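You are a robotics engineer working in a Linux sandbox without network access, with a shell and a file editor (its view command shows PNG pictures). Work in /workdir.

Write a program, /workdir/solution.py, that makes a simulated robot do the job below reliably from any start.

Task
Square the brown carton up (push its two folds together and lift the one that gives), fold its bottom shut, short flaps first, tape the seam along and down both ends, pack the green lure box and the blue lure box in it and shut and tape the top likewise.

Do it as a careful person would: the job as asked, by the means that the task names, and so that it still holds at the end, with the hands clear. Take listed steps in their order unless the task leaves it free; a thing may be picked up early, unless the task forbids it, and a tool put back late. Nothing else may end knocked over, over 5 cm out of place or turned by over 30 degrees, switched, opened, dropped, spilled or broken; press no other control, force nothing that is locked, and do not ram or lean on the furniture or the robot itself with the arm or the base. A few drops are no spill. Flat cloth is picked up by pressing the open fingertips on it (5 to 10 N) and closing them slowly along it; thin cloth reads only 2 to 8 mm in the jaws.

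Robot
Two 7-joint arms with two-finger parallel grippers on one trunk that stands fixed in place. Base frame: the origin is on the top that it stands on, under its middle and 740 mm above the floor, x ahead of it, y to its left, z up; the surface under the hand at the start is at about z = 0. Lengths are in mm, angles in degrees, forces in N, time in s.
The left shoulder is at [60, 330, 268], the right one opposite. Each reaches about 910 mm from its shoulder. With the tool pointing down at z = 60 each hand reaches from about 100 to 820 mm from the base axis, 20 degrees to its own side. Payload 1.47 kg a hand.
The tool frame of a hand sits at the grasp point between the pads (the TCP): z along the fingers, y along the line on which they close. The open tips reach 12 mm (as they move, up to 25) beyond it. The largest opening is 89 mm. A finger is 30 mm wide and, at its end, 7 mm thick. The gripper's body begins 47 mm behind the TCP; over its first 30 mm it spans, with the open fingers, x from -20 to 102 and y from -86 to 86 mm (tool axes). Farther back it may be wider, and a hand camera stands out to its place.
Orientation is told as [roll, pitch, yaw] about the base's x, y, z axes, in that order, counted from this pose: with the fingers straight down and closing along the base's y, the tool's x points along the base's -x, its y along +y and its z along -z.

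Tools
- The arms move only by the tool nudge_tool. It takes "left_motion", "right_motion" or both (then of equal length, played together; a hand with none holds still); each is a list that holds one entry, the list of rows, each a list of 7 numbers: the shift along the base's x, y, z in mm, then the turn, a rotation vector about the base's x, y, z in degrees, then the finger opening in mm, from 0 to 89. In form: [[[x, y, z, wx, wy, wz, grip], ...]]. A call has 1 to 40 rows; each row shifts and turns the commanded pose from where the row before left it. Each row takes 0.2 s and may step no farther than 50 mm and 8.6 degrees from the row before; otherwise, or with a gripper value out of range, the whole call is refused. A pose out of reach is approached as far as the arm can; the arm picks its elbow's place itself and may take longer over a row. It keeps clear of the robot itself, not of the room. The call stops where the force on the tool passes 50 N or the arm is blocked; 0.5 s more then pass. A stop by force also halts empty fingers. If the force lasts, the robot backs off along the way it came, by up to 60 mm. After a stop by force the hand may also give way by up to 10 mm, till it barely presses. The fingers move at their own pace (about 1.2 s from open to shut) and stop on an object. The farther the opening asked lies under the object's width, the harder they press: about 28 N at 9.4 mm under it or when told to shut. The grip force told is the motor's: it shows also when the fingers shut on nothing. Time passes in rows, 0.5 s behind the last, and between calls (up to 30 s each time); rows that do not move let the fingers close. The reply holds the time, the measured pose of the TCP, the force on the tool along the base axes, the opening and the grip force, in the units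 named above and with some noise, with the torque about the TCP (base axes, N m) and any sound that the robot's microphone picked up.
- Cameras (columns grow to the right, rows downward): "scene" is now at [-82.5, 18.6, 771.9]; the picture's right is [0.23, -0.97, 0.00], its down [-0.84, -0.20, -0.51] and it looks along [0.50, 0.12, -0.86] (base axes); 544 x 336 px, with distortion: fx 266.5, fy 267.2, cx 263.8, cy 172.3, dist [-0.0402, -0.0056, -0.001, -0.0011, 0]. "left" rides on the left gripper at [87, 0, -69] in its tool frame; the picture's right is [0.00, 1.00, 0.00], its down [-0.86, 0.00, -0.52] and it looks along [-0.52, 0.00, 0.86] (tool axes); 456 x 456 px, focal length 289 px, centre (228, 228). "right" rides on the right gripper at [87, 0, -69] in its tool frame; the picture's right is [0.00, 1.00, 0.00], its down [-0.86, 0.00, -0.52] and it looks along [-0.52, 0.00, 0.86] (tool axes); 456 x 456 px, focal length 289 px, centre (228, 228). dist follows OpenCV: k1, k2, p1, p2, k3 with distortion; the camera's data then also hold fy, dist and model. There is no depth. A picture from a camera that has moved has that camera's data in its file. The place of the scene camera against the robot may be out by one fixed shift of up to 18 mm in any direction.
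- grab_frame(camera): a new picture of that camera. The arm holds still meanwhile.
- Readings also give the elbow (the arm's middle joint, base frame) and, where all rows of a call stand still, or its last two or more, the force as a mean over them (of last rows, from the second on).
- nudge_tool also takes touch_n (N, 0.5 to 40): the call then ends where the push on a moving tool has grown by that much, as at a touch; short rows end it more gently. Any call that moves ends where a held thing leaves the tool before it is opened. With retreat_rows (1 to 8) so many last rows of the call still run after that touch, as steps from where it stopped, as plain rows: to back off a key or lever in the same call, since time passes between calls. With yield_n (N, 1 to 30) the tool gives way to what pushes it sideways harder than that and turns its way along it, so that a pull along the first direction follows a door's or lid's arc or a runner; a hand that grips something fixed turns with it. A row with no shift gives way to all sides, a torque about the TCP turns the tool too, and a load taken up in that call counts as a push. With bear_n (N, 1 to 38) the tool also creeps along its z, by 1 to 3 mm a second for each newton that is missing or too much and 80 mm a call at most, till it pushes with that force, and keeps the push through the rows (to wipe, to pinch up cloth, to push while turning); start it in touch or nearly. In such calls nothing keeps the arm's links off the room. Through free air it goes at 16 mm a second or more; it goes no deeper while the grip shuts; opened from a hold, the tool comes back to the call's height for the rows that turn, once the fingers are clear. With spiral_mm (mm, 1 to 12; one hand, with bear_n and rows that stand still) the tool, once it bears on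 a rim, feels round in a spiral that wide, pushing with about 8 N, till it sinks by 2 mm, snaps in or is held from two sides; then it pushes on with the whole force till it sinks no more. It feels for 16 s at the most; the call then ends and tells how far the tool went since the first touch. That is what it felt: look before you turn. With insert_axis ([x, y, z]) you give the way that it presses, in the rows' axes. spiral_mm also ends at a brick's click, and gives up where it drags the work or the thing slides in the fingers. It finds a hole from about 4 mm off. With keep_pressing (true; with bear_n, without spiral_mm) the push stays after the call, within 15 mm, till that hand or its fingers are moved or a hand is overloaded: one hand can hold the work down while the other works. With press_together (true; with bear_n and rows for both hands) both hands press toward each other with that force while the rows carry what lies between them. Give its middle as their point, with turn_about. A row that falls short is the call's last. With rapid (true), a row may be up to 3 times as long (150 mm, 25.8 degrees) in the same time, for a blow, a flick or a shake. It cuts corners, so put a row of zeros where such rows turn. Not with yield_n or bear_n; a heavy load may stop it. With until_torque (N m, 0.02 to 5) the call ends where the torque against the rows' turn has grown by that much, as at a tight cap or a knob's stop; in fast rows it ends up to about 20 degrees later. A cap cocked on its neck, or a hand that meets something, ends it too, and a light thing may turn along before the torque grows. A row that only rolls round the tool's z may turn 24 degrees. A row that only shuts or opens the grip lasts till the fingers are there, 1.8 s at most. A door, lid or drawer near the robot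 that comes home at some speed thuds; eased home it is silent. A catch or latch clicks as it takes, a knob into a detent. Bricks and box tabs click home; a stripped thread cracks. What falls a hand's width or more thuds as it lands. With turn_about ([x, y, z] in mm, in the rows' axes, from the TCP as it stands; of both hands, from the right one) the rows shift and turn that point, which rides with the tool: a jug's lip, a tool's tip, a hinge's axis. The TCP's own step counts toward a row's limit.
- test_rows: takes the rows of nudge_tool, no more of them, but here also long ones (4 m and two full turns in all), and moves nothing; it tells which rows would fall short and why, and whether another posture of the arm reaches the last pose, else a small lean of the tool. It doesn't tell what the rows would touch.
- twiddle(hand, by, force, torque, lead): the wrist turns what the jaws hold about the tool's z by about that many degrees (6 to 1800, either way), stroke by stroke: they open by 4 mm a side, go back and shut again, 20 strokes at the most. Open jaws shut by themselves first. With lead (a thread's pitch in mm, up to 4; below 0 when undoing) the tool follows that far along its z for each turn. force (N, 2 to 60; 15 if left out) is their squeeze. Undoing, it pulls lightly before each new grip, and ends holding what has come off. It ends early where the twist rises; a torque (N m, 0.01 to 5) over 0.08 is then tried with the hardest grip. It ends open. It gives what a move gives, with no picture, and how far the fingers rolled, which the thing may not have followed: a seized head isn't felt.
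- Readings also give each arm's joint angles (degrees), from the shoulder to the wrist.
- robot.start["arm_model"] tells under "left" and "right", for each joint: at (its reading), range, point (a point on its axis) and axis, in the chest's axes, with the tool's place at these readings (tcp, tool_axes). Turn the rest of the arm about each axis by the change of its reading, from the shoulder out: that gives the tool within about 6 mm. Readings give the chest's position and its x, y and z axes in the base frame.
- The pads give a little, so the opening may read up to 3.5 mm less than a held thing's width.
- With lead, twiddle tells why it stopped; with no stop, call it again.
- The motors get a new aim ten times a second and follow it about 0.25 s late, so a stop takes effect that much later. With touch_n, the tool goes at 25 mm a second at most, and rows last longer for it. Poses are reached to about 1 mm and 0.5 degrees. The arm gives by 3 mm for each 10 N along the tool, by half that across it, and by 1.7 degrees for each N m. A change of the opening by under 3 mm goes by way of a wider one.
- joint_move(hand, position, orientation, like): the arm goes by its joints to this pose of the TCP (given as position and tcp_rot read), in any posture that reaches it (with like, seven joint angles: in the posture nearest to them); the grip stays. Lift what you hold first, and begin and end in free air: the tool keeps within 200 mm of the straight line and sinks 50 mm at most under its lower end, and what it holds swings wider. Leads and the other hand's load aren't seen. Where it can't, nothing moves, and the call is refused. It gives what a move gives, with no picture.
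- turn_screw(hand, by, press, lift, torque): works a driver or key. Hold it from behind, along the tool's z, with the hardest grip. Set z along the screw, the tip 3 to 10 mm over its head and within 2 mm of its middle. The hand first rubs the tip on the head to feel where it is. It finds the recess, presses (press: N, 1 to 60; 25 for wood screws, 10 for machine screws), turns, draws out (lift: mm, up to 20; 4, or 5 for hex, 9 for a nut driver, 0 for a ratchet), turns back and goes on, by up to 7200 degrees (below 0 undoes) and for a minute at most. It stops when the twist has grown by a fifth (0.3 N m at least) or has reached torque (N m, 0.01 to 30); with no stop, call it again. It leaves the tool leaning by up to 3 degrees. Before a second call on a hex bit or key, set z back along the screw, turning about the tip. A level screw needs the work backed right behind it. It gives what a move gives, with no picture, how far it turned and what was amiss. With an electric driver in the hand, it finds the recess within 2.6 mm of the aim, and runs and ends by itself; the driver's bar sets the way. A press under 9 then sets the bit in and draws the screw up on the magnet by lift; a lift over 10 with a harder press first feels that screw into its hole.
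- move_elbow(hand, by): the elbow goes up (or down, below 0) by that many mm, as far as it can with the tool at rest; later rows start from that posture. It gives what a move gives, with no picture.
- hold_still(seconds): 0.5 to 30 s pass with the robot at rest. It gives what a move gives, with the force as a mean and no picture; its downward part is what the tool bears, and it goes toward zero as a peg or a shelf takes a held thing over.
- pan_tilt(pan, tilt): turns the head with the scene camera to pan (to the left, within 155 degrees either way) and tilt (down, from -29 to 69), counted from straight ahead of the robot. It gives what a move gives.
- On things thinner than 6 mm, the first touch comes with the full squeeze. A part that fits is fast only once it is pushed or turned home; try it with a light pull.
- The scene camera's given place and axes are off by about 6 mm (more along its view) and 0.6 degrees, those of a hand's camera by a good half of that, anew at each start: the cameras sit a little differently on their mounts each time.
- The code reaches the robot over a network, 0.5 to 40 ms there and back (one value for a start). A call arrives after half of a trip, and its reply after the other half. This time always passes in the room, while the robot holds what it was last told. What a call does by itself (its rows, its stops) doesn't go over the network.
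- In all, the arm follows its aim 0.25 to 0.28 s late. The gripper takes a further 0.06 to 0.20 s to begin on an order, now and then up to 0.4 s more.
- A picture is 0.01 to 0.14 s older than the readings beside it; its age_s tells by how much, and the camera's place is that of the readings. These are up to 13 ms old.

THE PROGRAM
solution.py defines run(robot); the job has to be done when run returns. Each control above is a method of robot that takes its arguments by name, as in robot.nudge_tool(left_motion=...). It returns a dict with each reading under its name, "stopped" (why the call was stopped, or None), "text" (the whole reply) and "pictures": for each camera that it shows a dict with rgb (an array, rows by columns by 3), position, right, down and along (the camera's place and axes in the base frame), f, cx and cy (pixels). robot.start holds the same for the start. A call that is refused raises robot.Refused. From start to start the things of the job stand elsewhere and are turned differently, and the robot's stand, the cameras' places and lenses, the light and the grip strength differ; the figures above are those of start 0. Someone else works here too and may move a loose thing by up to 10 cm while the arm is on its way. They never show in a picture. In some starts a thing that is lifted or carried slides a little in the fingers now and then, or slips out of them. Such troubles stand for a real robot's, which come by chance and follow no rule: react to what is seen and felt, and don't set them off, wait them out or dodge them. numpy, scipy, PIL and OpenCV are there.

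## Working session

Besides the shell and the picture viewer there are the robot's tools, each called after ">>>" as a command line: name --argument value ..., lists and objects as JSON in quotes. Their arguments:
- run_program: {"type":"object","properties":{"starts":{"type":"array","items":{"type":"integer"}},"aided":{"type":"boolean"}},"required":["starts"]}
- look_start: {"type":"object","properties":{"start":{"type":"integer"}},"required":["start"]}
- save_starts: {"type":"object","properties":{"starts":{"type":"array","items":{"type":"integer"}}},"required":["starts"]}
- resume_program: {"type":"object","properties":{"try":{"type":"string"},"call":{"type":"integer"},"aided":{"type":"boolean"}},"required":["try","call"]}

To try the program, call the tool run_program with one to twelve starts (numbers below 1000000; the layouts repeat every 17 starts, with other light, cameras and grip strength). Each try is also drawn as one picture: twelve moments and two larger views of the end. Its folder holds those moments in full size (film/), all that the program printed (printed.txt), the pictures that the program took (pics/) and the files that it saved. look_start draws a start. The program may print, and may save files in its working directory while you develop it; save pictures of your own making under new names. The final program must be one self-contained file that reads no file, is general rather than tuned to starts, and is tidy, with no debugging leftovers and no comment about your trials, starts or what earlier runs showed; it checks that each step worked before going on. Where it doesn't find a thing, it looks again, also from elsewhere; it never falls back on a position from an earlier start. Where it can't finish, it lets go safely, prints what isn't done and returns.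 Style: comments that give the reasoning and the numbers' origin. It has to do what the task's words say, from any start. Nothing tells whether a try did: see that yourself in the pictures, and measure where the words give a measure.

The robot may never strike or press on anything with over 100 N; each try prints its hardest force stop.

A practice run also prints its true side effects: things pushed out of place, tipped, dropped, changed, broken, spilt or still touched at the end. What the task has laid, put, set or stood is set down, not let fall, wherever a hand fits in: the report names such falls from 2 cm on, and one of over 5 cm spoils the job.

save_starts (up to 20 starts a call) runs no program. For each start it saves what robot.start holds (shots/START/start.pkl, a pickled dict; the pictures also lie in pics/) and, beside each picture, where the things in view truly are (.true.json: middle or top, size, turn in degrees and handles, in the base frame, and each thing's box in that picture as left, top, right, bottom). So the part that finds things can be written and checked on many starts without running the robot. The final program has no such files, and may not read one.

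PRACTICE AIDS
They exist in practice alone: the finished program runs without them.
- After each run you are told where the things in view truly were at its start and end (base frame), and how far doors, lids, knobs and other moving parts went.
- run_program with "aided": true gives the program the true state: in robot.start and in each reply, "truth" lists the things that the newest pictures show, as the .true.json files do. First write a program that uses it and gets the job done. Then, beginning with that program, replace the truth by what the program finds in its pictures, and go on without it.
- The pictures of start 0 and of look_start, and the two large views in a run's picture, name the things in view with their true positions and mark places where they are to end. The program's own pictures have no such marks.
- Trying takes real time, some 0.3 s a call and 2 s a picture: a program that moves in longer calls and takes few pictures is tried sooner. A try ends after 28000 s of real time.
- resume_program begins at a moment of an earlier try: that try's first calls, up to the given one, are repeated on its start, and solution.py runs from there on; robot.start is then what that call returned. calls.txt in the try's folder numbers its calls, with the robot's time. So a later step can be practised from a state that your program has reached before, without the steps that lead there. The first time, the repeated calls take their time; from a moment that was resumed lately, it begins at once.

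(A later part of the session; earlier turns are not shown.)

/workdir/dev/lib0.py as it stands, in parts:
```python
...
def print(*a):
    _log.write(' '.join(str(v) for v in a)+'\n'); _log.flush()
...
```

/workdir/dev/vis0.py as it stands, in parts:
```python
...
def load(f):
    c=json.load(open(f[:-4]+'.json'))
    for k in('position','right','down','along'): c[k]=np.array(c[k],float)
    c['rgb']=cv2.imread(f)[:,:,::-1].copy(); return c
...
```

View /workdir/v/a.png

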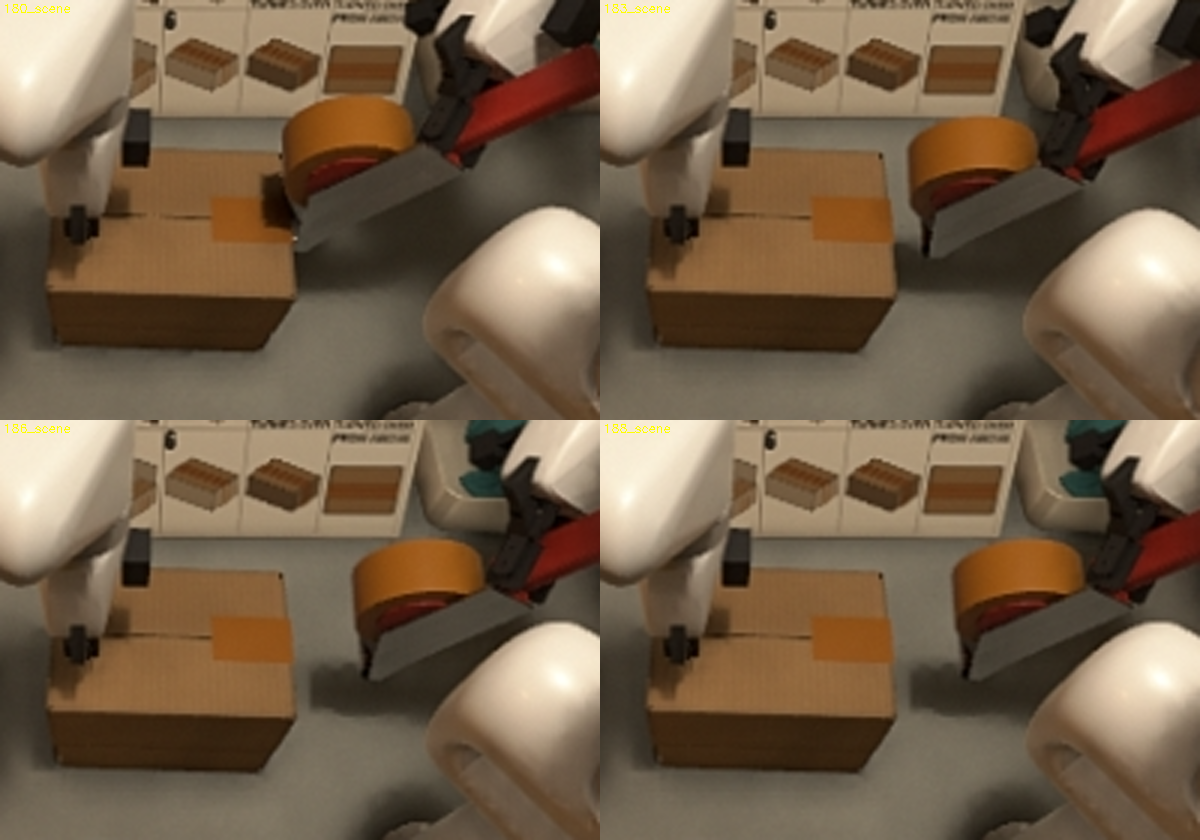

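```bash
cd /workdir/dev; ls; cat lib0.py; cat mk.sh pr last crop
```

```text
c1.py
crop
e1.py
e10.py
e11.py
e12.py
e13.py
e14.py
e14b.py
e15.py
e16.py
e17.py
e18.py
e19.py
e2.py
e3.py
e4.py
e5.py
e6.py
e7.py
e8.py
e9.py
kin.py
last
lib0.py
mk.sh
mont.py
off.py
plan.py
pr
t.py
vis0.py
import numpy as np, cv2, json, pickle
from scipy.spatial.transform import Rotation as Rot

_log=open('log.txt','w')
def print(*a):
    _log.write(' '.join(str(v) for v in a)+'\n'); _log.flush()
R_DOWN = np.array([[-1.,0,0],[0,1,0],[0,0,-1]])
def A(*v): return np.array(v,float)
def unit(v): v=np.asarray(v,float); return v/np.linalg.norm(v)
def rot(axis,deg): return Rot.from_rotvec(unit(axis)*np.radians(deg)).as_matrix()
def rpy2R(rpy): return Rot.from_euler('xyz',rpy,degrees=True).as_matrix()@R_DOWN
def R2rpy(R): return Rot.from_matrix(R@R_DOWN.T).as_euler('xyz',degrees=True)
def rotvec(R): return np.degrees(Rot.from_matrix(R).as_rotvec())
def frame(z,x=None,y=None):
    z=unit(z)
    if x is not None:
        x=unit(np.asarray(x,float)-z*np.dot(x,z)); y=np.cross(z,x)
    else:
        y=unit(np.asarray(y,float)-z*np.dot(y,z)); x=np.cross(y,z)
    return np.column_stack([x,y,z])
def down(yaw): return rot((0,0,1),yaw)@R_DOWN
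X,Y,Z=np.eye(3)

class Bot:
    def __init__(s,robot):
        s.r=robot; s.last=robot.start; s.n=0
        s.p={};s.R={};s.g={}
        for h in('left','right'):
            s.sync(h); s.g[h]=min(89,s.last[h+'_width']) if s.last[h+'_grip_force']<3 else 0
    def pose(s,h): return np.array(s.last[h+'_position']),rpy2R(s.last[h+'_tcp_rot'])
    def sync(s,h): s.p[h],s.R[h]=s.pose(h)
    def take(s,rep):
        s.last={**s.last,**rep}; return rep
    def show(s,tag,hs=('left','right')):
        l=s.last
        print(f"[{tag}] t={l['time_s']}",(l['stopped'] or '')[:110])
        for h in hs: print('    ',h,l[h+'_position'],l[h+'_tcp_rot'],'F',l[h+'_wrist_force'],'M',l[h+'_moment'],'w',l[h+'_width'],l[h+'_grip_force'],'q',[int(v) for v in l[h+'_joint angles']])
        extra=[t for t in l['text'].split('\n') if not t.startswith(('left_','right_','time_s','chest','head','left joints','right joints','stopped'))]
        if extra: print('    ',extra)
    def play(s,paths,step=40,turn=8,tag=None,**kw):
        """paths: hand -> list of (p,R,g) waypoints, equal counts"""
        rows={h:[] for h in paths}; cmd={h:[] for h in paths}
        cur={h:(s.p[h],s.R[h],s.g[h]) for h in paths}
        for k in range(len(next(iter(paths.values())))):
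            n=1;d={}
            for h in paths:
                p,R,g=paths[h][k]; p0,R0,g0=cur[h]
                p=p0 if p is None else np.array(p,float); R=R0 if R is None else R; g=g0 if g is None else g
                w=rotvec(R@R0.T); d[h]=(p,R,g,w)
                n=max(n,int(np.ceil(np.linalg.norm(p-p0)/step-1e-6)),int(np.ceil(np.linalg.norm(w)/turn-1e-6)))
            for h in paths:
                p,R,g,w=d[h]; p0,R0,g0=cur[h]
                for i in range(n):
                    rows[h].append([*map(float,(p-p0)/n),*map(float,w/n),float(g)])
                    cmd[h].append((p0+(p-p0)*(i+1)/n,Rot.from_rotvec(np.radians(w*(i+1)/n)).as_matrix()@R0,g))
                cur[h]=(p,R,g)
        N=len(rows[h])
        for i in range(0,N,40):
            rep=s.take(s.r.nudge_tool(**{h+'_motion':[rows[h][i:i+40]] for h in paths},**kw))
            for h in paths: s.p[h],s.R[h],s.g[h]=cmd[h][min(i+40,N)-1]
            if rep['stopped'] or 'out of reach' in rep['text']:
                for h in (s.p if rep['stopped'] else paths): s.sync(h)
                if not ('touch_n' in kw and 'as was asked' in (rep['stopped'] or '')): print('   !!',(rep['stopped'] or '')[:100],[t[:250] for t in rep['text'].split('\n') if 'reach' in t or 'leant' in t])
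                break
            for h in paths:
                e=s.pose(h)[0]-s.p[h]
                if np.linalg.norm(e)>4+.3*np.linalg.norm(rep[h+'_wrist_force']) and 'bear_n' not in kw: s.show(f'off {e}',[h])
        if tag: s.show(tag,list(paths))
        return rep
    def go(s,h,p=None,R=None,g=None,**kw): return s.play({h:[(p,R,g)]},**kw)
    def jmove(s,h,p,R,like=None,tag=None):
        kw={} if like is None else {'like':[float(v) for v in like]}
        rep=s.take(s.r.joint_move(hand=h,position=[float(v) for v in p],orientation=[float(v) for v in R2rpy(R)],**kw))
        s.sync(h)
        if tag or rep['stopped'] or np.linalg.norm(s.p[h]-p)>2: s.show(tag or f'jmove off {s.p[h]-p}',[h])
        return rep
    def pic(s,cam):
        rep=s.take(s.r.grab_frame(camera=cam)); return rep['pictures'][cam]
    def truth(s,key=''):
        for t in s.last.get('truth',[]):
            if key in t['name']: print('      T',{k:v for k,v in t.items() if k not in('box','moves','shut_open')})
CAM_AT=A(87,0,-69)
CAM_R=np.column_stack([A(0,1,0),unit((-.856,0,-.517)),unit((-.517,0,.856))])
def look_pose(eye,target,downdir):
    al=unit(np.array(target,float)-eye); dn=unit(np.array(downdir,float)-al*np.dot(downdir,al)); rt=np.cross(dn,al)
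    R=np.column_stack([rt,dn,al])@CAM_R.T
    return np.array(eye,float)-R@CAM_AT,R

def tr(b,key):
    return next((t for t in b.last.get('truth',[]) if t['name'].endswith(key)),None)
def brief(b,only=None):
    out=[]
    for t in b.last.get('truth',[]):
        n=t['name']
        if 'carton ' in n and 'leaflet' not in n:
            n=''.join(w[0] for w in n.replace('brown carton ','').split())
            out.append(f"{n}:{t.get('now',t.get('yaw'))}@{[int(v) for v in t.get('pivot',t.get('top'))]}".replace(' ',''))
        elif 'gun' in n or 'tape' in n: out.append(f"{n}:{t.get('centre')} yaw {t.get('yaw')} tilt {t.get('tilt')}")
    print('      T',' '.join(sorted(o for o in out if only is None or o.split(':')[0] in only.split())))
def at(R,pt,off): return np.array(pt,float)-R@np.array(off,float)
np.set_printoptions(precision=1,suppress=True,linewidth=200)
def gunframe(b):
    t=tr(b,'tape gun'); a=rot(Z,t['yaw'])@X
    return A(*t['centre']),a,np.cross(Z,a)
def hold(b,t=1,tag=None,hs=('left','right')):
    b.take(b.r.hold_still(seconds=t))
    if tag: b.show(tag,hs)
def gun_pose(roller,s,h,grip=-50,beta=0):
    """tool pose for roller centre, travel dir s, handle elevation h"""
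    hd=s*np.cos(np.radians(h))+Z*np.sin(np.radians(h)); a=-hd; c=np.cross(Z,s); bb=np.cross(c,a)
    return np.array(roller,float)+a*(grip-141)+bb*33, rot(bb,-beta)@frame(-c,x=-a)
def gun_tool(a,c,beta): 
    bb=np.cross(c,a); return rot(bb,-beta)@frame(-c,x=a)
def gun_pose(roller,s,h,grip=-50,beta=0,dz=3):
    hd=s*np.cos(np.radians(h))+Z*np.sin(np.radians(h)); a=-hd; c=np.cross(Z,s); bb=np.cross(c,a)
    return np.array(roller,float)+a*(grip-141)+bb*33+c*dz, gun_tool(a,c,beta)
def tiplen(g): return 12.2+np.sqrt(55**2-(35.465-(89-g)/2)**2)-42.04
def side_pose(P,n,m,al,g=89,cam=1):
    """fingertips on a wall at P; n into the wall; m in the wall, across the fingertip line"""
    a=np.radians(al); R=frame(n*np.cos(a)-m*np.sin(a),x=cam*m)
    return at(R,P,(15*cam*np.clip(al/5,-1,1),0,tiplen(g))),R
def mdir(psi): return rot(Y,psi)@Z
#!/bin/bash
cd /workdir/dev; cat "$@" > ../solution.py; python3 -m py_compile ../solution.py && echo ok
#!/bin/bash
# print latest run's printed.txt
d=$(ls -d /workdir/runs/* | sort | tail -${N:-1} | head -1); echo $d; cut -c1-${W:-230} $d/log.txt; tail -3 $d/printed.txt | cut -c1-200
#!/bin/bash
# last cols scale pattern : montage of latest run's pictures
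rm -f /workdir/v/a.png; d=$(ls -d /workdir/runs/* | sort | tail -1)
python3 /workdir/dev/mont.py /workdir/v/a.png $1 $2 $(ls $d/pics/*${3}.png | grep -v /000_ | tail -${4:-99})
#!/usr/bin/env python3
# crop x0 y0 x1 y1 scale cols pattern [n]
import sys,glob,cv2,numpy as np
x0,y0,x1,y1=map(int,sys.argv[1:5]);sc=float(sys.argv[5]);cols=int(sys.argv[6])
d=sorted(glob.glob('/workdir/runs/*'))[-1]
fs=sorted(f for f in glob.glob(d+'/pics/*'+sys.argv[7]+'.png') if '/000_' not in f)[-int(sys.argv[8]) if len(sys.argv)>8 else 0:]
im=[cv2.putText(cv2.resize(cv2.imread(f)[y0:y1,x0:x1],None,fx=sc,fy=sc,interpolation=cv2.INTER_CUBIC),f.split('/')[-1][:-4],(3,12),0,.4,(0,255,255)) for f in fs]
while len(im)%cols: im.append(im[0]*0)
cv2.imwrite('/workdir/v/a.png',np.vstack([np.hstack(im[i:i+cols]) for i in range(0,len(im),cols)]))
```

```bash
cd /workdir/dev; cat kin.py plan.py c1.py off.py
```

```text
class Arm:
    def __init__(s,m,chest):
        s.q0=np.radians(m['at']); s.rng=np.array(m['range'],float)
        s.pt=np.array(m['point'],float)+chest; s.ax=np.array([unit(a) for a in m['axis']])
        s.tcp=np.array(m['tcp'],float)+chest
        s.K=[np.array([[0,-k[2],k[1]],[k[2],0,-k[0]],[-k[1],k[0],0]]) for k in s.ax]; s.K=np.array(s.K); s.K2=s.K@s.K
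        U,_,V=np.linalg.svd(np.array(m['tool_axes']).T); s.Rt=U@V
    def fk(s,q):
        a=(np.radians(q)-s.q0)[:,None,None]; Ri=np.eye(3)+np.sin(a)*s.K+(1-np.cos(a))*s.K2
        Rs=[np.eye(3)]
        for r in Ri: Rs.append(Rs[-1]@r)
        Rs=np.array(Rs)
        P=s.pt[0]+np.cumsum(np.einsum('kij,kj->ki',Rs,np.diff(np.vstack([s.pt[0],s.pt,s.tcp]),axis=0)),axis=0)
        return P[7],Rs[7]@s.Rt,P[:7],np.einsum('kij,kj->ki',Rs[:7],s.ax)
    def ik(s,p,R,q,it=60,margin=3,bias=None):
        q=np.array(q,float)
        for i in range(it):
            p0,R0,P,W=s.fk(q)
            e=np.concatenate([p-p0,200*cv2.Rodrigues(R@R0.T)[0][:,0]])
            err=np.linalg.norm(e)
            if err<.3 and (bias is None or i>it-15): break
            J=np.vstack([np.cross(W,p0-P).T,200*W.T])
            if err>80:e*=80/err
            Ji=J.T@np.linalg.inv(J@J.T+100*np.eye(6))
            dq=np.degrees(Ji@e)
            if bias is not None and i<=it-15: dq+=(np.eye(7)-Ji@J)@(bias(q))
            q=np.clip(q+dq,s.rng[:,0]+margin,s.rng[:,1]-margin)
        return q,err
def seg(a,b,r,n): return [np.r_[a+(b-a)*t,r] for t in np.linspace(0,1,n)]
def balls(arm,q):
    p,R,P,W=arm.fk(q)
    bend=P[4]-W[4]*230
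    B=seg(P[1],P[2],55,5)[2:]+[np.r_[P[3],60]]+seg(P[3],bend,50,3)+seg(bend,P[4],45,5)+seg(P[6]-R[:,2]*110,P[6]+R[:,2]*20,48,4)
    B+=[np.r_[p+R@A(*o[:3]),o[3]] for o in((0,0,-90,42),(0,45,-75,35),(0,-45,-75,35),(85,0,-85,25),(-40,0,-105,25))]
    return np.array(B)
OTHER=[None]
def clear(arm,q):
    B=balls(arm,q);x,y,z,r=B.T
    d={'table':z-r,'gun':np.maximum(z-r-50,y+400-r),'wall':y+680-r}
    d['leaflet']=np.where(y<150,np.maximum(z-r-275,(455+z*.6-x)*.86-r),999)
    d['basket']=np.maximum(z-r-90,500-x-r)
    mast=A(-30,0,0)+np.outer(np.clip(z,0,770)/770,A(-60,0,770))
    d['mast']=np.linalg.norm(B[:,:3]-mast,axis=1)-r-45
    base=arm.pt[0]
    d['base']=(np.linalg.norm(B[:,:3]-np.c_[np.full(len(z),base[0]),np.full(len(z),base[1]),np.clip(z,0,290)],axis=1)-r-65)[7:]
    ob=base*A(1,-1,1)
    d['obase']=np.linalg.norm(B[:,:3]-np.c_[np.full(len(z),ob[0]),np.full(len(z),ob[1]),np.clip(z,0,290)],axis=1)-r-90
    if OTHER[0] is not None:
        O=OTHER[0]; d['other']=(np.linalg.norm(B[:,None,:3]-O[None,:,:3],axis=2)-r[:,None]-O[None,:,3]).min(1)
    k=min(d,key=lambda k:d[k].min()); return d[k].min(),k
def between(poses,step=30,turn=8):
    out=[poses[0]]
    for (p0,R0),(p,R) in zip(poses,poses[1:]):
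        w=rotvec(R@R0.T);n=max(1,int(np.ceil(max(np.linalg.norm(p-p0)/step,np.linalg.norm(w)/turn))))
        out+=[(p0+(p-p0)*t,Rot.from_rotvec(np.radians(w*t)).as_matrix()@R0) for t in np.arange(1,n+1)/n]
    return out
def follow(arm,q,poses,verbose=False):
    lim=clr=999;why='';worst=0;jump=0
    for p,R in between([arm.fk(q)[:2]]+list(poses)):
        q1,err=arm.ik(p,R,q,it=12,margin=0); jump=max(jump,np.abs(q1-q).max()); q=q1; worst=max(worst,err)
        lim=min(lim,(q-arm.rng[:,0]).min(),(arm.rng[:,1]-q).min())
        c,k=clear(arm,q)
        if c<clr:clr,why=c,k
        if verbose: print(p,q,round(c),k,round(err,1))
        if err>5:break
    return q,dict(lim=round(lim),clr=round(clr),why=why,err=round(float(worst),1),jump=round(jump))
def postures(arm,p,R,n=60,seed=0,wild=False):
    rs=np.random.RandomState(seed);out=[]
    for i in range(n):
        q=rs.uniform([-90,-60,-90,60,-90,20,-150],[90,40,90,160,90,120,150])
        q,err=arm.ik(p,R,q,it=60)
        if err<.5 and (wild or (q[5]>-5 and abs(q[2])<115 and abs(q[4])<120 and abs(q[0])<125)) and all(np.abs(q-o).max()>15 for o in out): out.append(q)
    return out
def best(arm,poses,n=60,top=5,wild=False):
    res=[]
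    for q in postures(arm,*poses[0],n,wild=wild):
        qe,m=follow(arm,q,poses)
        res.append((min(m['lim']*3,m['clr'],120-2*m['jump'])-(1000 if m['err']>1 else 0),q,qe,m))
    res.sort(key=lambda r:-r[0]); return res[:top]
import pickle as _pk
_m=_pk.load(open('/workdir/shots/7/start.pkl','rb'))['arm_model']
ARM={h:Arm(_m[h],A(0,0,267.8)) for h in('left','right')}
def reach(b,h,poses,tag=None,n=40):
    q0=np.array(b.last[h+'_joint angles'])
    o='left' if h=='right' else 'right'; OTHER[0]=balls(ARM[o],b.last[o+'_joint angles'])
    res=best(ARM[h],poses,n,top=99)
    sc,q,qe,m=max(res,key=lambda r:min(r[0],70)-.12*np.abs(r[1]-q0).sum()/2)
    print('   reach',h,q.round(),m)
    return b.jmove(h,*poses[0],like=q,tag=tag)
def F(b,h='right'):
    l=b.last; return f"p{l[h+'_position']} F{l[h+'_wrist_force']} M{l[h+'_moment']} w{l[h+"_width"]} {(l['stopped'] or '')[:60]} "+' '.join(t for t in l['text'].split('\n') if 'sound' in t or 'hear' in t)
def flat(b):
    w=tr(b,'back wall'); pr=A(*w['pivot']); v=unit(-A(*w['axis'])); u=np.cross(Z,v); pr[2]=0
    return pr,u,v
def pinch_pose(C,Rc,side,ga=62,zc=105,d=3,back=0):
    """Rc columns: v,u,w of the carton"""
    v,u,w=Rc.T; g=np.radians(ga)
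    R=frame(v*np.cos(g)-w*np.sin(g),x=v*np.sin(g)+w*np.cos(g))
    return C-v*(115.3-d)+u*108*side+w*(zc-75)-R[:,2]*back,R
def lying(b):
    w=tr(b,'back wall'); pr=A(*w['pivot']); v=unit(-A(*w['axis'])*A(1,1,0)); u=np.cross(Z,v); th=np.radians(180-w['now'])
    pl=pr+u*(220+150*np.cos(th)); pl[2]=0
    return pl,u,v,th
def look(b,keys=None,cam='scene'):
    b.pic(cam)
    out=[]
    for t in b.last['truth']:
        n=t['name']
        if 'brown carton ' in n and 'now' in t:
            n=''.join(w[0] for w in n.replace('brown carton ','').split())
            if keys and n in keys.split(): out.append(f"{n}:{t['now']}"+(f"@{[int(v) for v in t['centre']]}".replace(' ','') if n.endswith('w') else ''))
    print('      T',b.last['time_s'],' '.join(sorted(out)))
def standing(b):
    """centre, short-wall direction (near to far), long direction (right to left)"""
    f=tr(b,'brown carton'); i=tr(b,'inside'); w=tr(b,'back wall')
    C=(A(*f['centre'])+A(*w['centre']))/2; s=A(*w['centre'])-A(*f['centre']); s[2]=0
    u=-(rot(Z,f['yaw'])@X); u=u if u[1]>0 else -u
    return C,unit(s),u
def press_pose(H,n,R,phi,r,g=0):
    """tool pose whose fingertip just touches the outside of a flap hinged at H, folded phi toward n"""
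    f=np.radians(phi); d=Z*np.cos(f)+n*np.sin(f); o=Z*np.sin(f)-n*np.cos(f)
    cs=np.array([R@A(x,y,tiplen(g)) for x in(-15,15) for y in(-7-g/2,7+g/2)])
    k=cs@o; w=np.exp(-(k-k.min())/3); c=w@cs/w.sum()
    p=H+d*r-c; return p+o*(2-((p+cs-H)@o).min()),R
def tape_way(C,s,top,tail=55,rho=15,hs=(90,90,60,55),beta=46):
    """roller centre and handle elevation along the strip"""
    e0=C*A(1,1,0)-s*114+Z*top; e1=e0+s*228; W=[(e0-s*rho-Z*tail,hs[0])]
    W+=[(e0+rho*(-s*np.cos(t)+Z*np.sin(t)),hs[0]) for t in np.radians([0,30,60,90])]
    W+=[(e0+Z*rho+s*60,hs[1]),(e0+Z*rho+s*150,hs[2])]
    W+=[(e1+rho*(s*np.sin(t)+Z*np.cos(t)),hs[3]) for t in np.radians([0,30,60,90])]+[(e1+s*rho-Z*tail,hs[3])]
    return W
def gun_balls(roller,s,h):
    hd=s*np.cos(np.radians(h))+Z*np.sin(np.radians(h)); a=-hd; c=np.cross(Z,s); bb=np.cross(c,a)
    return np.array([np.r_[roller+a*(x-141)+bb*(y+50),r] for x,y,r in((141,-50,28),(100,-30,35),(34,10,62),(-30,-17,20),(-70,-17,20),(-110,-17,20),(-145,-17,20))])
def gap(B,O): return (np.linalg.norm(B[:,None,:3]-O[None,:,:3],axis=2)-B[:,None,3]-O[None,:,3]).min()
import pickle,os,builtins
os.chdir('/tmp')
exec(open('/workdir/dev/lib0.py').read().replace("def print","def _p"));exec(open('/workdir/dev/kin.py').read());exec(open('/workdir/dev/plan.py').read())
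_s=pickle.load(open('/workdir/shots/7/start.pkl','rb'))
AR=Arm(_s['arm_model']['right'],A(0,0,267.8));AL=Arm(_s['arm_model']['left'],A(0,0,267.8))
np.set_printoptions(precision=0,suppress=True,linewidth=200)
def rep(res):
    for sc,q,qe,m in res: print('  ',round(sc),q,qe,m)
```

```bash
cd /workdir/dev; for f in e10 e11 e12 e13 e17 e18 e19; do echo "#### $f"; cat $f.py; done
```

```text
#### e10
def run(robot):
    b=Bot(robot); E=(-15,0,24.5)
    b.take(robot.pan_tilt(pan=0,tilt=62))
    b.jmove('left',A(330,200,300),down(180),like=[25,-20,0,120,0,70,0])
    b.jmove('right',A(360,-400,300),down(180),like=[0,-20,0,120,0,70,0])
    b.pic('scene')
    pr,u,v=flat(b); c=pr+u*240; yaw=np.degrees(np.arctan2(v[1],v[0]))
    reach(b,'left',[(c+Z*150,down(yaw+90)),(c+Z*20,down(yaw+90)),(A(325,-20,20),down(90))])
    b.go('left',c+Z*30)
    b.go('left',c+Z*10,touch_n=3,step=3)
    b.go('left',A(325,-20,b.p['left'][2]),down(90),step=15,bear_n=8);b.sync('left')
    b.go('left',b.p['left']+A(0,0,150),g=0)
    b.pic('left');b.pic('scene');brief(b,'bw')
    pr,u,v=flat(b); pl=pr+370*u
    RL=rot(v,-2)@frame(-Z,x=u); RR=rot(v,-3)@frame(-Z,x=-u)
    b.jmove('left',at(RL,pl+u*12+Z*150,E),RL,like=[71,-26,-32,147,-16,56,140])
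    b.go('right',g=0)
    b.jmove('right',at(RR,pr-u*12+Z*150,E),RR,like=[33,-39,-20,158,-15,60,114])
    b.play({'left':[(at(RL,pl+u*12+Z*8,E),RL,0),(at(RL,pl+u*12+Z*2,E),RL,0)],'right':[(at(RR,pr-u*12+Z*8,E),RR,0),(at(RR,pr-u*12+Z*1,E),RR,0)]},step=20)
    b.go('left',b.p['left']-u*12,step=5)
    b.go('right',b.p['right']+u*25,step=3,touch_n=8)
    p0=b.p['right'].copy(); D=19
    b.go('right',p0+u*D,step=3);print(F(b))
    def arc(th):
        t=np.radians(th); r=np.interp(th,[80,120],[150,135]); return -u*(r*np.cos(t)+4*np.sin(t))+Z*r*np.sin(t)+u*np.interp(th,[2,6,14,30,80,110],[D,D,9,5,5,0])
    def to(a,c,look=True,n=3):
        b.play({'right':[(p0+u*D+arc(t)-arc(2),None,None) for t in np.linspace(a,c,int(abs(c-a)/n)+2)[1:]]})
        if look:print(c,b.last['right_wrist_force'])
        if look: b.pic('scene');brief(b,'bw')
    to(2,8,0,1);to(8,20,0);to(20,55)
    e=b.p['left']+b.R['left']@A(*E)
    b.play({'left':[(at(R,e+Z*(30*np.sin(np.radians(t))-1),E),R,0) for t in range(6,27,4) for R in [rot(v,-t)@frame(-Z,x=u)]]})
    to(55,98);hold(b,30);to(98,86)
    b.play({'left':[(b.p['left']+u*30+Z*30,None,0),(pl+u*90+Z*200,RL,89)]})
    b.pic('scene');brief(b,'bw lw rw')
    pr,u,v=flat(b); C=pr+u*110+Z*75; Rc=np.column_stack([v,u,Z])
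    print(C,u)
    p,R=pinch_pose(C,Rc,1,back=90)
    b.play({'left':[(p+Z*40,R,89),(*pinch_pose(C,Rc,1,back=50),89)]},tag='pre')
    b.pic('left')
#### e11
def run(robot):
    b=Bot(robot)
    b.pic('scene');pl,u,v,th=lying(b); brief(b,'bw')
    p0=b.p['right'].copy()
    def arc(th):
        t=np.radians(th); r=np.interp(th,[80,120],[150,135]); return -u*(r*np.cos(t)+4*np.sin(t))+Z*r*np.sin(t)+u*np.interp(th,[2,6,14,30,80,110],[19,19,9,5,5,0])
    b.play({'right':[(p0+arc(t)-arc(98),None,None) for t in np.linspace(98,30,24)[1:]]})
    b.pic('scene');brief(b,'bw')
    b.play({'right':[(b.p['right']-u*30+Z*30,None,0),(b.p['right']-u*50+Z*170,None,89)],'left':[(b.p['left']+u*30+Z*30,None,0),(pl+u*60+Z*200,frame(-Z,x=u),65)]})
    b.pic('scene');pl,u,v,th=lying(b); brief(b,'bw')
    Rc=np.column_stack([v,u,Z]); C=pl-u*110+Z*75
    def lean(a,back=0,zc=105,a2=None):
        p,R=pinch_pose(C,Rc,1,zc=zc,back=back); p0,_=pinch_pose(C,Rc,1,zc=zc); h=pl-u*2+Z*2
        Q=rot(v,a); Q2=rot(v,a if a2 is None else a2)
        return h+Q@(p0-h)+Q2@(p-p0),Q2@R
    a=90-np.degrees(th); a2=min(a,32)
    p,R=lean(a,80,a2=a2)
    b.play({'left':[(p+Z*40,R,65),(*lean(a,50,a2=a2),65)]},tag='pre')
    b.pic('left');brief(b,'bw')
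    b.go('left',*lean(a,a2=a2),step=15,tag='in')
    b.pic('left');brief(b,'bw')
    b.go('left',g=0,tag='shut')
    b.pic('left');b.pic('scene');brief(b,'bw lw rw lbf bbf')
    b.play({'left':[(*lean(t),0) for t in np.linspace(a2,0,8)]},tag='up')
    b.pic('scene');brief(b,'bw lw rw lbf bbf')
    p,R=pinch_pose(C,Rc,-1,zc=95,back=80)
    b.play({'right':[(p+Z*60,R,89),(*pinch_pose(C,Rc,-1,zc=95,back=50),89)]},tag='pre')
    b.pic('right');brief(b,'bw lw rw lbf bbf')
    b.go('right',*pinch_pose(C,Rc,-1,zc=95),step=15,tag='in')
    b.go('right',g=0,tag='shut')
    b.pic('right');b.pic('scene');brief(b,'bw lw rw lbf bbf')
    C2=A(240,-40,119); path={'left':[],'right':[]}
    for t in np.linspace(0,1,16):
        Q=rot(Z,-np.degrees(np.arctan2(v[1],v[0]))*t)@rot(u,90*t); c=C+(C2-C)*t; c[2]=np.interp(t,[0,.5,1],[95,165,150])
        for h,sd,zc in(('left',1,105),('right',-1,95)): path[h].append((*pinch_pose(c,Q@Rc,sd,zc=zc),0))
    b.play(path,tag='turned')
    b.pic('scene');brief(b)
    b.play({h:[(b.p[h]-Z*45,None,None)] for h in path},step=4,touch_n=3,tag='down')
    b.pic('scene');brief(b)
#### e12
def run(robot):
    b=Bot(robot)
    u,v=Y,X; C=A(320,-15,75)
    p0,R0=b.p['left'],b.R['left']
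    b.go('left',p0+Z*40);b.pic('scene');brief(b,'bw lw lbf');print(F(b,'left'))
    C2=A(240,-40,119); 
    for T in ((0,.5),(.5,1)):
        path=[]
        for t in np.linspace(*T,8):
            Q=rot(u,90*t); c=C+(C2-C)*t; c[2]=np.interp(t,[0,.5,1],[115,200,220])
            path.append((c+Q@(p0-C),Q@R0,0))
        b.play({'left':path});b.pic('scene');brief(b,'bw lw lbf rw');print(F(b,'left'))
    hold(b,5);b.pic('scene');brief(b,'bw lw lbf rw');print(F(b,'left'))
#### e13
def run(robot):
    b=Bot(robot)
    p0,R0=b.p['left'],b.R['left']; Q=rot(X,-5.8); h=p0-Z*80
    b.go('left',h+Q@(p0-h)+A(0,-20,-60),Q@R0)
    look(b,'bw lw rw lbf')
    b.go('left',b.p['left']-Z*45,step=4,touch_n=2,tag='down');look(b,'bw lw rw lbf')
    rw=A(*tr(b,'right wall')['centre']); lw=A(*tr(b,'left wall')['centre'])
    P=rw*A(1,1,0)+Z*225; R=down(180)
    reach(b,'right',[(P+Z*90,R),(P,R),(P+A(-190,45,0),R)])
    b.go('right',P,step=20);b.go('right',g=0,tag='pinch');look(b,'bw lw rw')
    th0=np.radians(180-tr(b,'back wall')['now']); pR=b.p['right'].copy(); pL=b.p['left'].copy()
    def shear(a,c):
        path={'left':[],'right':[]}
        for t in np.radians(np.linspace(a,c,int(abs(a-c)/3)+2)[1:]):
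            d=220*A(np.cos(t)-np.cos(th0),-np.sin(t)+np.sin(th0),0)
            path['right'].append((pR+d*A(.85,.5,0),None,None)); path['left'].append((pL-d*A(.15,.5,0),None,None))
        b.play(path); print(c,F(b,'left'),F(b));look(b,'bw')
    shear(np.degrees(th0),100);shear(100,130);hold(b,20);print(F(b));shear(130,90)
    b.play({h:[(None,None,50)] for h in b.p});look(b,'bw lw rw lbf rbf')
    b.play({'right':[(b.p['right']+Z*100,None,None)],'left':[(b.p['left']+A(30,0,100),None,None)]});look(b,'bw lw rw lbf rbf')
    hold(b,10);look(b,'bw')
#### e17
def run(robot):
    b=Bot(robot); b.pic('scene'); C,s,u=standing(b); K='lbf rbf bw fbf bbf'
    Hh={h:C+u*112*sd+Z*39.3 for h,sd in(('left',1),('right',-1))}; N={'left':-u,'right':u}
    R={h:rot(np.cross(Z,N[h]),-12)@frame(-Z,x=-N[h]) for h in N}
    P=lambda h,f,r=52:press_pose(Hh[h],N[h],R[h],f,r)
    b.play({h:[(b.p[h]+A(0,0,30)-N[h]*50,None,0)] for h in N})
    for h in N:
        p,Rr=P(h,0); reach(b,h,[(p-N[h]*30+Z*80,Rr),(p,Rr),P(h,130)])
    b.play({h:[(P(h,0)[0]-N[h]*15,None,0)]+[(*P(h,f),0) for f in np.linspace(0,150,18)] for h in N})
    hold(b,3)
    b.play({h:[(*P(h,f),0) for f in (135,120,110,95,80,65)]+[(P(h,65)[0]+Z*110-N[h]*70,None,60)] for h in N});look(b,K)
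    C,s,u=standing(b)
    N={'left':s,'right':-s}; Hh={h:C-N[h]*77+Z*43.3 for h in N}
    R={h:rot(np.cross(Z,N[h]),-14)@frame(-Z,x=-N[h]) for h in N}
    P=lambda h,f,r=48:press_pose(Hh[h],N[h],R[h],f,r,60)
    for h in('right','left'):
        p,Rr=P(h,0); reach(b,h,[(p-N[h]*15+Z*80,Rr),(p,Rr),P(h,75)])
    b.play({h:[(P(h,0)[0]-N[h]*15,None,60),(*P(h,0),60)] for h in N})
    def to(a,c,lk=1):
        b.play({h:[(*P(h,f),60) for f in np.linspace(a,c,int(abs(a-c)/6)+2)[1:]] for h in N})
        if lk: print(c,b.last['left_wrist_force'],b.last['right_wrist_force']); look(b,K)
    to(0,30);to(30,78);hold(b,3);to(78,35)
    b.play({h:[(b.p[h]+Z*100,None,None)] for h in N})
    b.go('right',A(400,-330,330),down(180),55)
    look(b,K);C,s,u=standing(b)
    R=frame(-Z,x=u); P=C-u*80+Z*45.3
    reach(b,'left',[(P+Z*100,R),(P,R)],tag='over');b.go('left',g=80)
    b.play({'left':[(P+Z*(55*np.cos(f)+tiplen(g)),R,g) for f in np.radians([35,45,55,65,75,85]) for g in[min(80,2*(77-55*np.sin(f)-2))]]},step=6);print(F(b,'left'));look(b,K)
    b.go('left',b.p['left']-Z*20,touch_n=8,step=3);print(F(b,'left'));look(b,K)
    b.pic('left');b.pic('scene')
    c,a,bb=gunframe(b); Rg=gun_tool(a,Z,40); Pg=c+a*-50+bb*-17; Pg[2]=32
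    reach(b,'right',[(Pg-Rg[:,2]*60+Z*40,Rg),(Pg,Rg)],tag='gun')
    b.play({'right':[(Pg-Rg[:,2]*50,Rg,55),(Pg,Rg,55)]},step=20);b.go('right',g=0,tag='grip')
    b.go('right',Pg+A(60,60,220),tag='lift');b.pic('right');b.pic('scene')
#### e18
def run(robot):
    b=Bot(robot); K='bw fbf bbf'
    b.pic('scene');C,s,u=standing(b);top=165
    R=frame(-Z,x=u); P=C+u*85+Z*45.3
    b.go('left',b.p['left']+Z*65,g=41,step=10);b.sync('left');b.go('left',P+Z*90,R,41);look(b,K)
    b.go('left',P+Z*35,step=8);b.go('left',P+Z*5,step=3,touch_n=12);print(F(b,'left'))
    s=-u; r0=C*A(1,1,0)+s*35+Z*(top+15)
    W=tape_way(C,s,top)
    reach(b,'right',[gun_pose(r0+Z*90+s*30,s,60,beta=46),gun_pose(r0,s,60,beta=46),gun_pose(W[-1][0],s,55,beta=46)],tag='up')
    b.go('right',*gun_pose(r0+Z*20,s,60,beta=46));hold(b,1);print(F(b));b.pic('right');b.truth('tape')
    b.go('right',b.p['right']-Z*35,step=3,touch_n=5);hold(b,1);print(F(b));print(b.last['text'][-300:])
    for k in range(3):
        b.go('right',b.p['right']+s*22,step=5);hold(b,1);print(F(b))
    b.pic('right');b.pic('left');b.pic('scene');b.truth('tape')
#### e19
def run(robot):
    b=Bot(robot); K='bw fbf bbf'
    b.pic('scene');C,s,u=standing(b);top=165;s=-u
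    p,R=gun_pose(A(0,0,0),s,60,beta=46); r=b.p['right']-p; print(r)
    e1=C*A(1,1,0)+s*114+Z*top; rho=r[2]-top
    def to(r,h,t=.5):
        b.go('right',*gun_pose(r,s,h,beta=46),step=4,turn=3);hold(b,t);print(r,h,F(b),b.last['left_wrist_force'])
    for t in np.radians([0,30,60,90]): to(e1+rho*(s*np.sin(t)+Z*np.cos(t)),60)
    for z in(15,30,50): to(e1+s*rho-Z*z,60)
    b.pic('scene');b.pic('right')
    to(e1+s*(rho+15)-Z*50,60);b.pic('scene')
    to(e1+s*(rho+40)-Z*50,60);b.pic('scene')
    to(e1+s*(rho+80)-Z*50,60);b.pic('scene');b.pic('right');look(b,K)
```

```bash
cd /workdir; ls runs/038*/ runs/038*/pics | head -60; cat runs/038*/printed.txt | cut -c1-400 | tail -30; cat dev/vis0.py; python3 - <<'E'
import json,glob
f=sorted(glob.glob('/workdir/runs/038*/pics/*scene*.true.json'))
print(f[-1:] )
if f:
    for t in json.load(open(f[-1])): print(t)
E
```

```text
runs/038_start12/:
calls.txt
film
film.png
log.txt
pics
printed.txt
solution.py

runs/038_start12/pics:
159_scene.json
159_scene.png
160_scene.json
160_scene.png
176_scene.json
176_scene.png
177_right.json
177_right.png
180_scene.json
180_scene.png
183_scene.json
183_scene.png
186_scene.json
186_scene.png
187_right.json
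187_right.png
188_scene.json
188_scene.png
import numpy as np, cv2, json
def load(f):
    c=json.load(open(f[:-4]+'.json'))
    for k in('position','right','down','along'): c[k]=np.array(c[k],float)
    c['rgb']=cv2.imread(f)[:,:,::-1].copy(); return c
def project(c,P):
    d=np.asarray(P,float)-c['position']; z=d@c['along']; x=d@c['right']/z; y=d@c['down']/z
    if 'dist' in c:
        k1,k2,p1,p2,k3=c['dist']; r=x*x+y*y; g=1+k1*r+k2*r*r+k3*r**3
        x,y=x*g+2*p1*x*y+p2*(r+2*x*x),y*g+p1*(r+2*y*y)+2*p2*x*y
    return np.stack([c['cx']+c['f']*x,c['cy']+c.get('fy',c['f'])*y],-1)
def ray(c,px):
    px=np.asarray(px,float); x=(px[...,0]-c['cx'])/c['f']; y=(px[...,1]-c['cy'])/c.get('fy',c['f'])
    return x[...,None]*c['right']+y[...,None]*c['down']+c['along']
def tri(obs):
    M=np.zeros((3,3));v=np.zeros(3)
    for c,px in obs:
        d=ray(c,px);d/=np.linalg.norm(d);Q=np.eye(3)-np.outer(d,d);M+=Q;v+=Q@c['position']
    p=np.linalg.solve(M,v); return p,[np.round(project(c,p)-px,1) for c,px in obs]
def ortho(c,o,ex,ey,xr,yr,s=1):
    gx,gy=np.meshgrid(np.arange(xr[0],xr[1],1/s),np.arange(yr[1],yr[0],-1/s))
    px=project(c,np.array(o,float)+gx[...,None]*np.array(ex)+gy[...,None]*np.array(ey)).astype(np.float32)-.5
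    return cv2.remap(c['rgb'],px[...,0],px[...,1],cv2.INTER_CUBIC)
def grid(im,xr,yr,s,step=10):
    im=np.clip(im[:,:,::-1]*min(2.5,220/np.percentile(im,99)),0,255).astype(np.uint8).copy()
    for x in range(int(np.ceil(xr[0]/step))*step,int(xr[1]),step):
        for y in range(int(np.ceil(yr[0]/step))*step,int(yr[1]),step):
            cv2.circle(im,(int((x-xr[0])*s),int((yr[1]-y)*s)),1,(255,255,0),-1)
        if x%(2*step)==0: cv2.putText(im,str(x),(int((x-xr[0])*s)-10,12),0,.4,(0,255,255),1)
    for y in range(int(np.ceil(yr[0]/step))*step,int(yr[1]),step):
        if y%(2*step)==0: cv2.putText(im,str(y),(0,int((yr[1]-y)*s)+4),0,.4,(0,255,255),1)
    return im
[]
```

```bash
cd /workdir; cat runs/038*/log.txt | cut -c1-260; ls shots/12; python3 - <<'E'
import json,glob
f=sorted(glob.glob('/workdir/shots/12/**/*.true.json',recursive=True))
print(f)
for t in json.load(open([x for x in f if 'scene' in x][0])): print(t)
E
```

```text
[ 255.7 -156.8  177.7]
[ 255.  -169.5  177.7] 60 p[256.2, -236.3, 358.8] F[0.7, 0.6, -4.4] M[-0.28, 0.04, -0.02] w21.9   [0.1, 0.0, 3.0]
[ 254.9 -175.8  176. ] 60 p[256.4, -242.4, 356.7] F[0.0, -0.4, -4.2] M[-0.24, 0.02, -0.01] w21.9   [0.7, 0.9, 3.8]
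[ 254.8 -180.5  171.3] 60 p[256.5, -247.6, 352.2] F[0.1, 0.0, -2.5] M[-0.21, 0.0, -0.02] w21.9   [-0.4, 0.5, 3.2]
[ 254.8 -182.2  165. ] 60 p[256.0, -249.0, 346.2] F[-0.2, 0.2, -3.4] M[-0.23, 0.02, -0.03] w21.9   [-0.5, 0.2, 3.3]
[ 254.8 -182.2  150. ] 60 p[256.1, -248.8, 331.0] F[0.3, -0.8, -4.0] M[-0.24, -0.01, -0.01] w21.9   [-0.4, 0.9, 3.2]
[ 254.8 -182.2  135. ] 60 p[257.3, -250.3, 320.7] F[-0.8, -5.2, 11.1] M[0.19, 0.32, 0.0] w21.9   [-0.5, 0.3, 3.3]
   !! stopped in row 5 (right hand): the force on the tool passed its limit at 53 N (the readings are from []
[ 254.8 -182.2  115. ] 60 p[262.0, -256.4, 314.2] F[0.1, -4.0, 4.0] M[-0.02, 0.16, 0.05] w21.9   [-0.2, -0.2, -0.1]
[ 254.5 -197.2  115. ] 60 p[259.6, -267.8, 306.9] F[1.5, -10.8, 36.0] M[2.2, 0.66, 0.12] w23.6   [0.4, 0.5, -0.3]
[ 254.1 -222.2  115. ] 60 p[255.5, -288.3, 295.5] F[-0.1, 0.1, -4.1] M[-0.21, 0.07, 0.01] w22.0   [-0.2, -0.3, 1.1]
[ 253.4 -262.2  115. ] 60 p[254.1, -328.2, 294.4] F[-0.7, 1.1, -3.4] M[-0.19, 0.01, 0.02] w22.0   [0.3, 0.6, 0.0]
      T 274.9 bbf:89.7 bw:90.3@[331,-57,119] fbf:89.9
pics
start.pkl
['/workdir/shots/12/pics/000_left.true.json', '/workdir/shots/12/pics/000_right.true.json', '/workdir/shots/12/pics/000_scene.true.json']
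time_s
things
```

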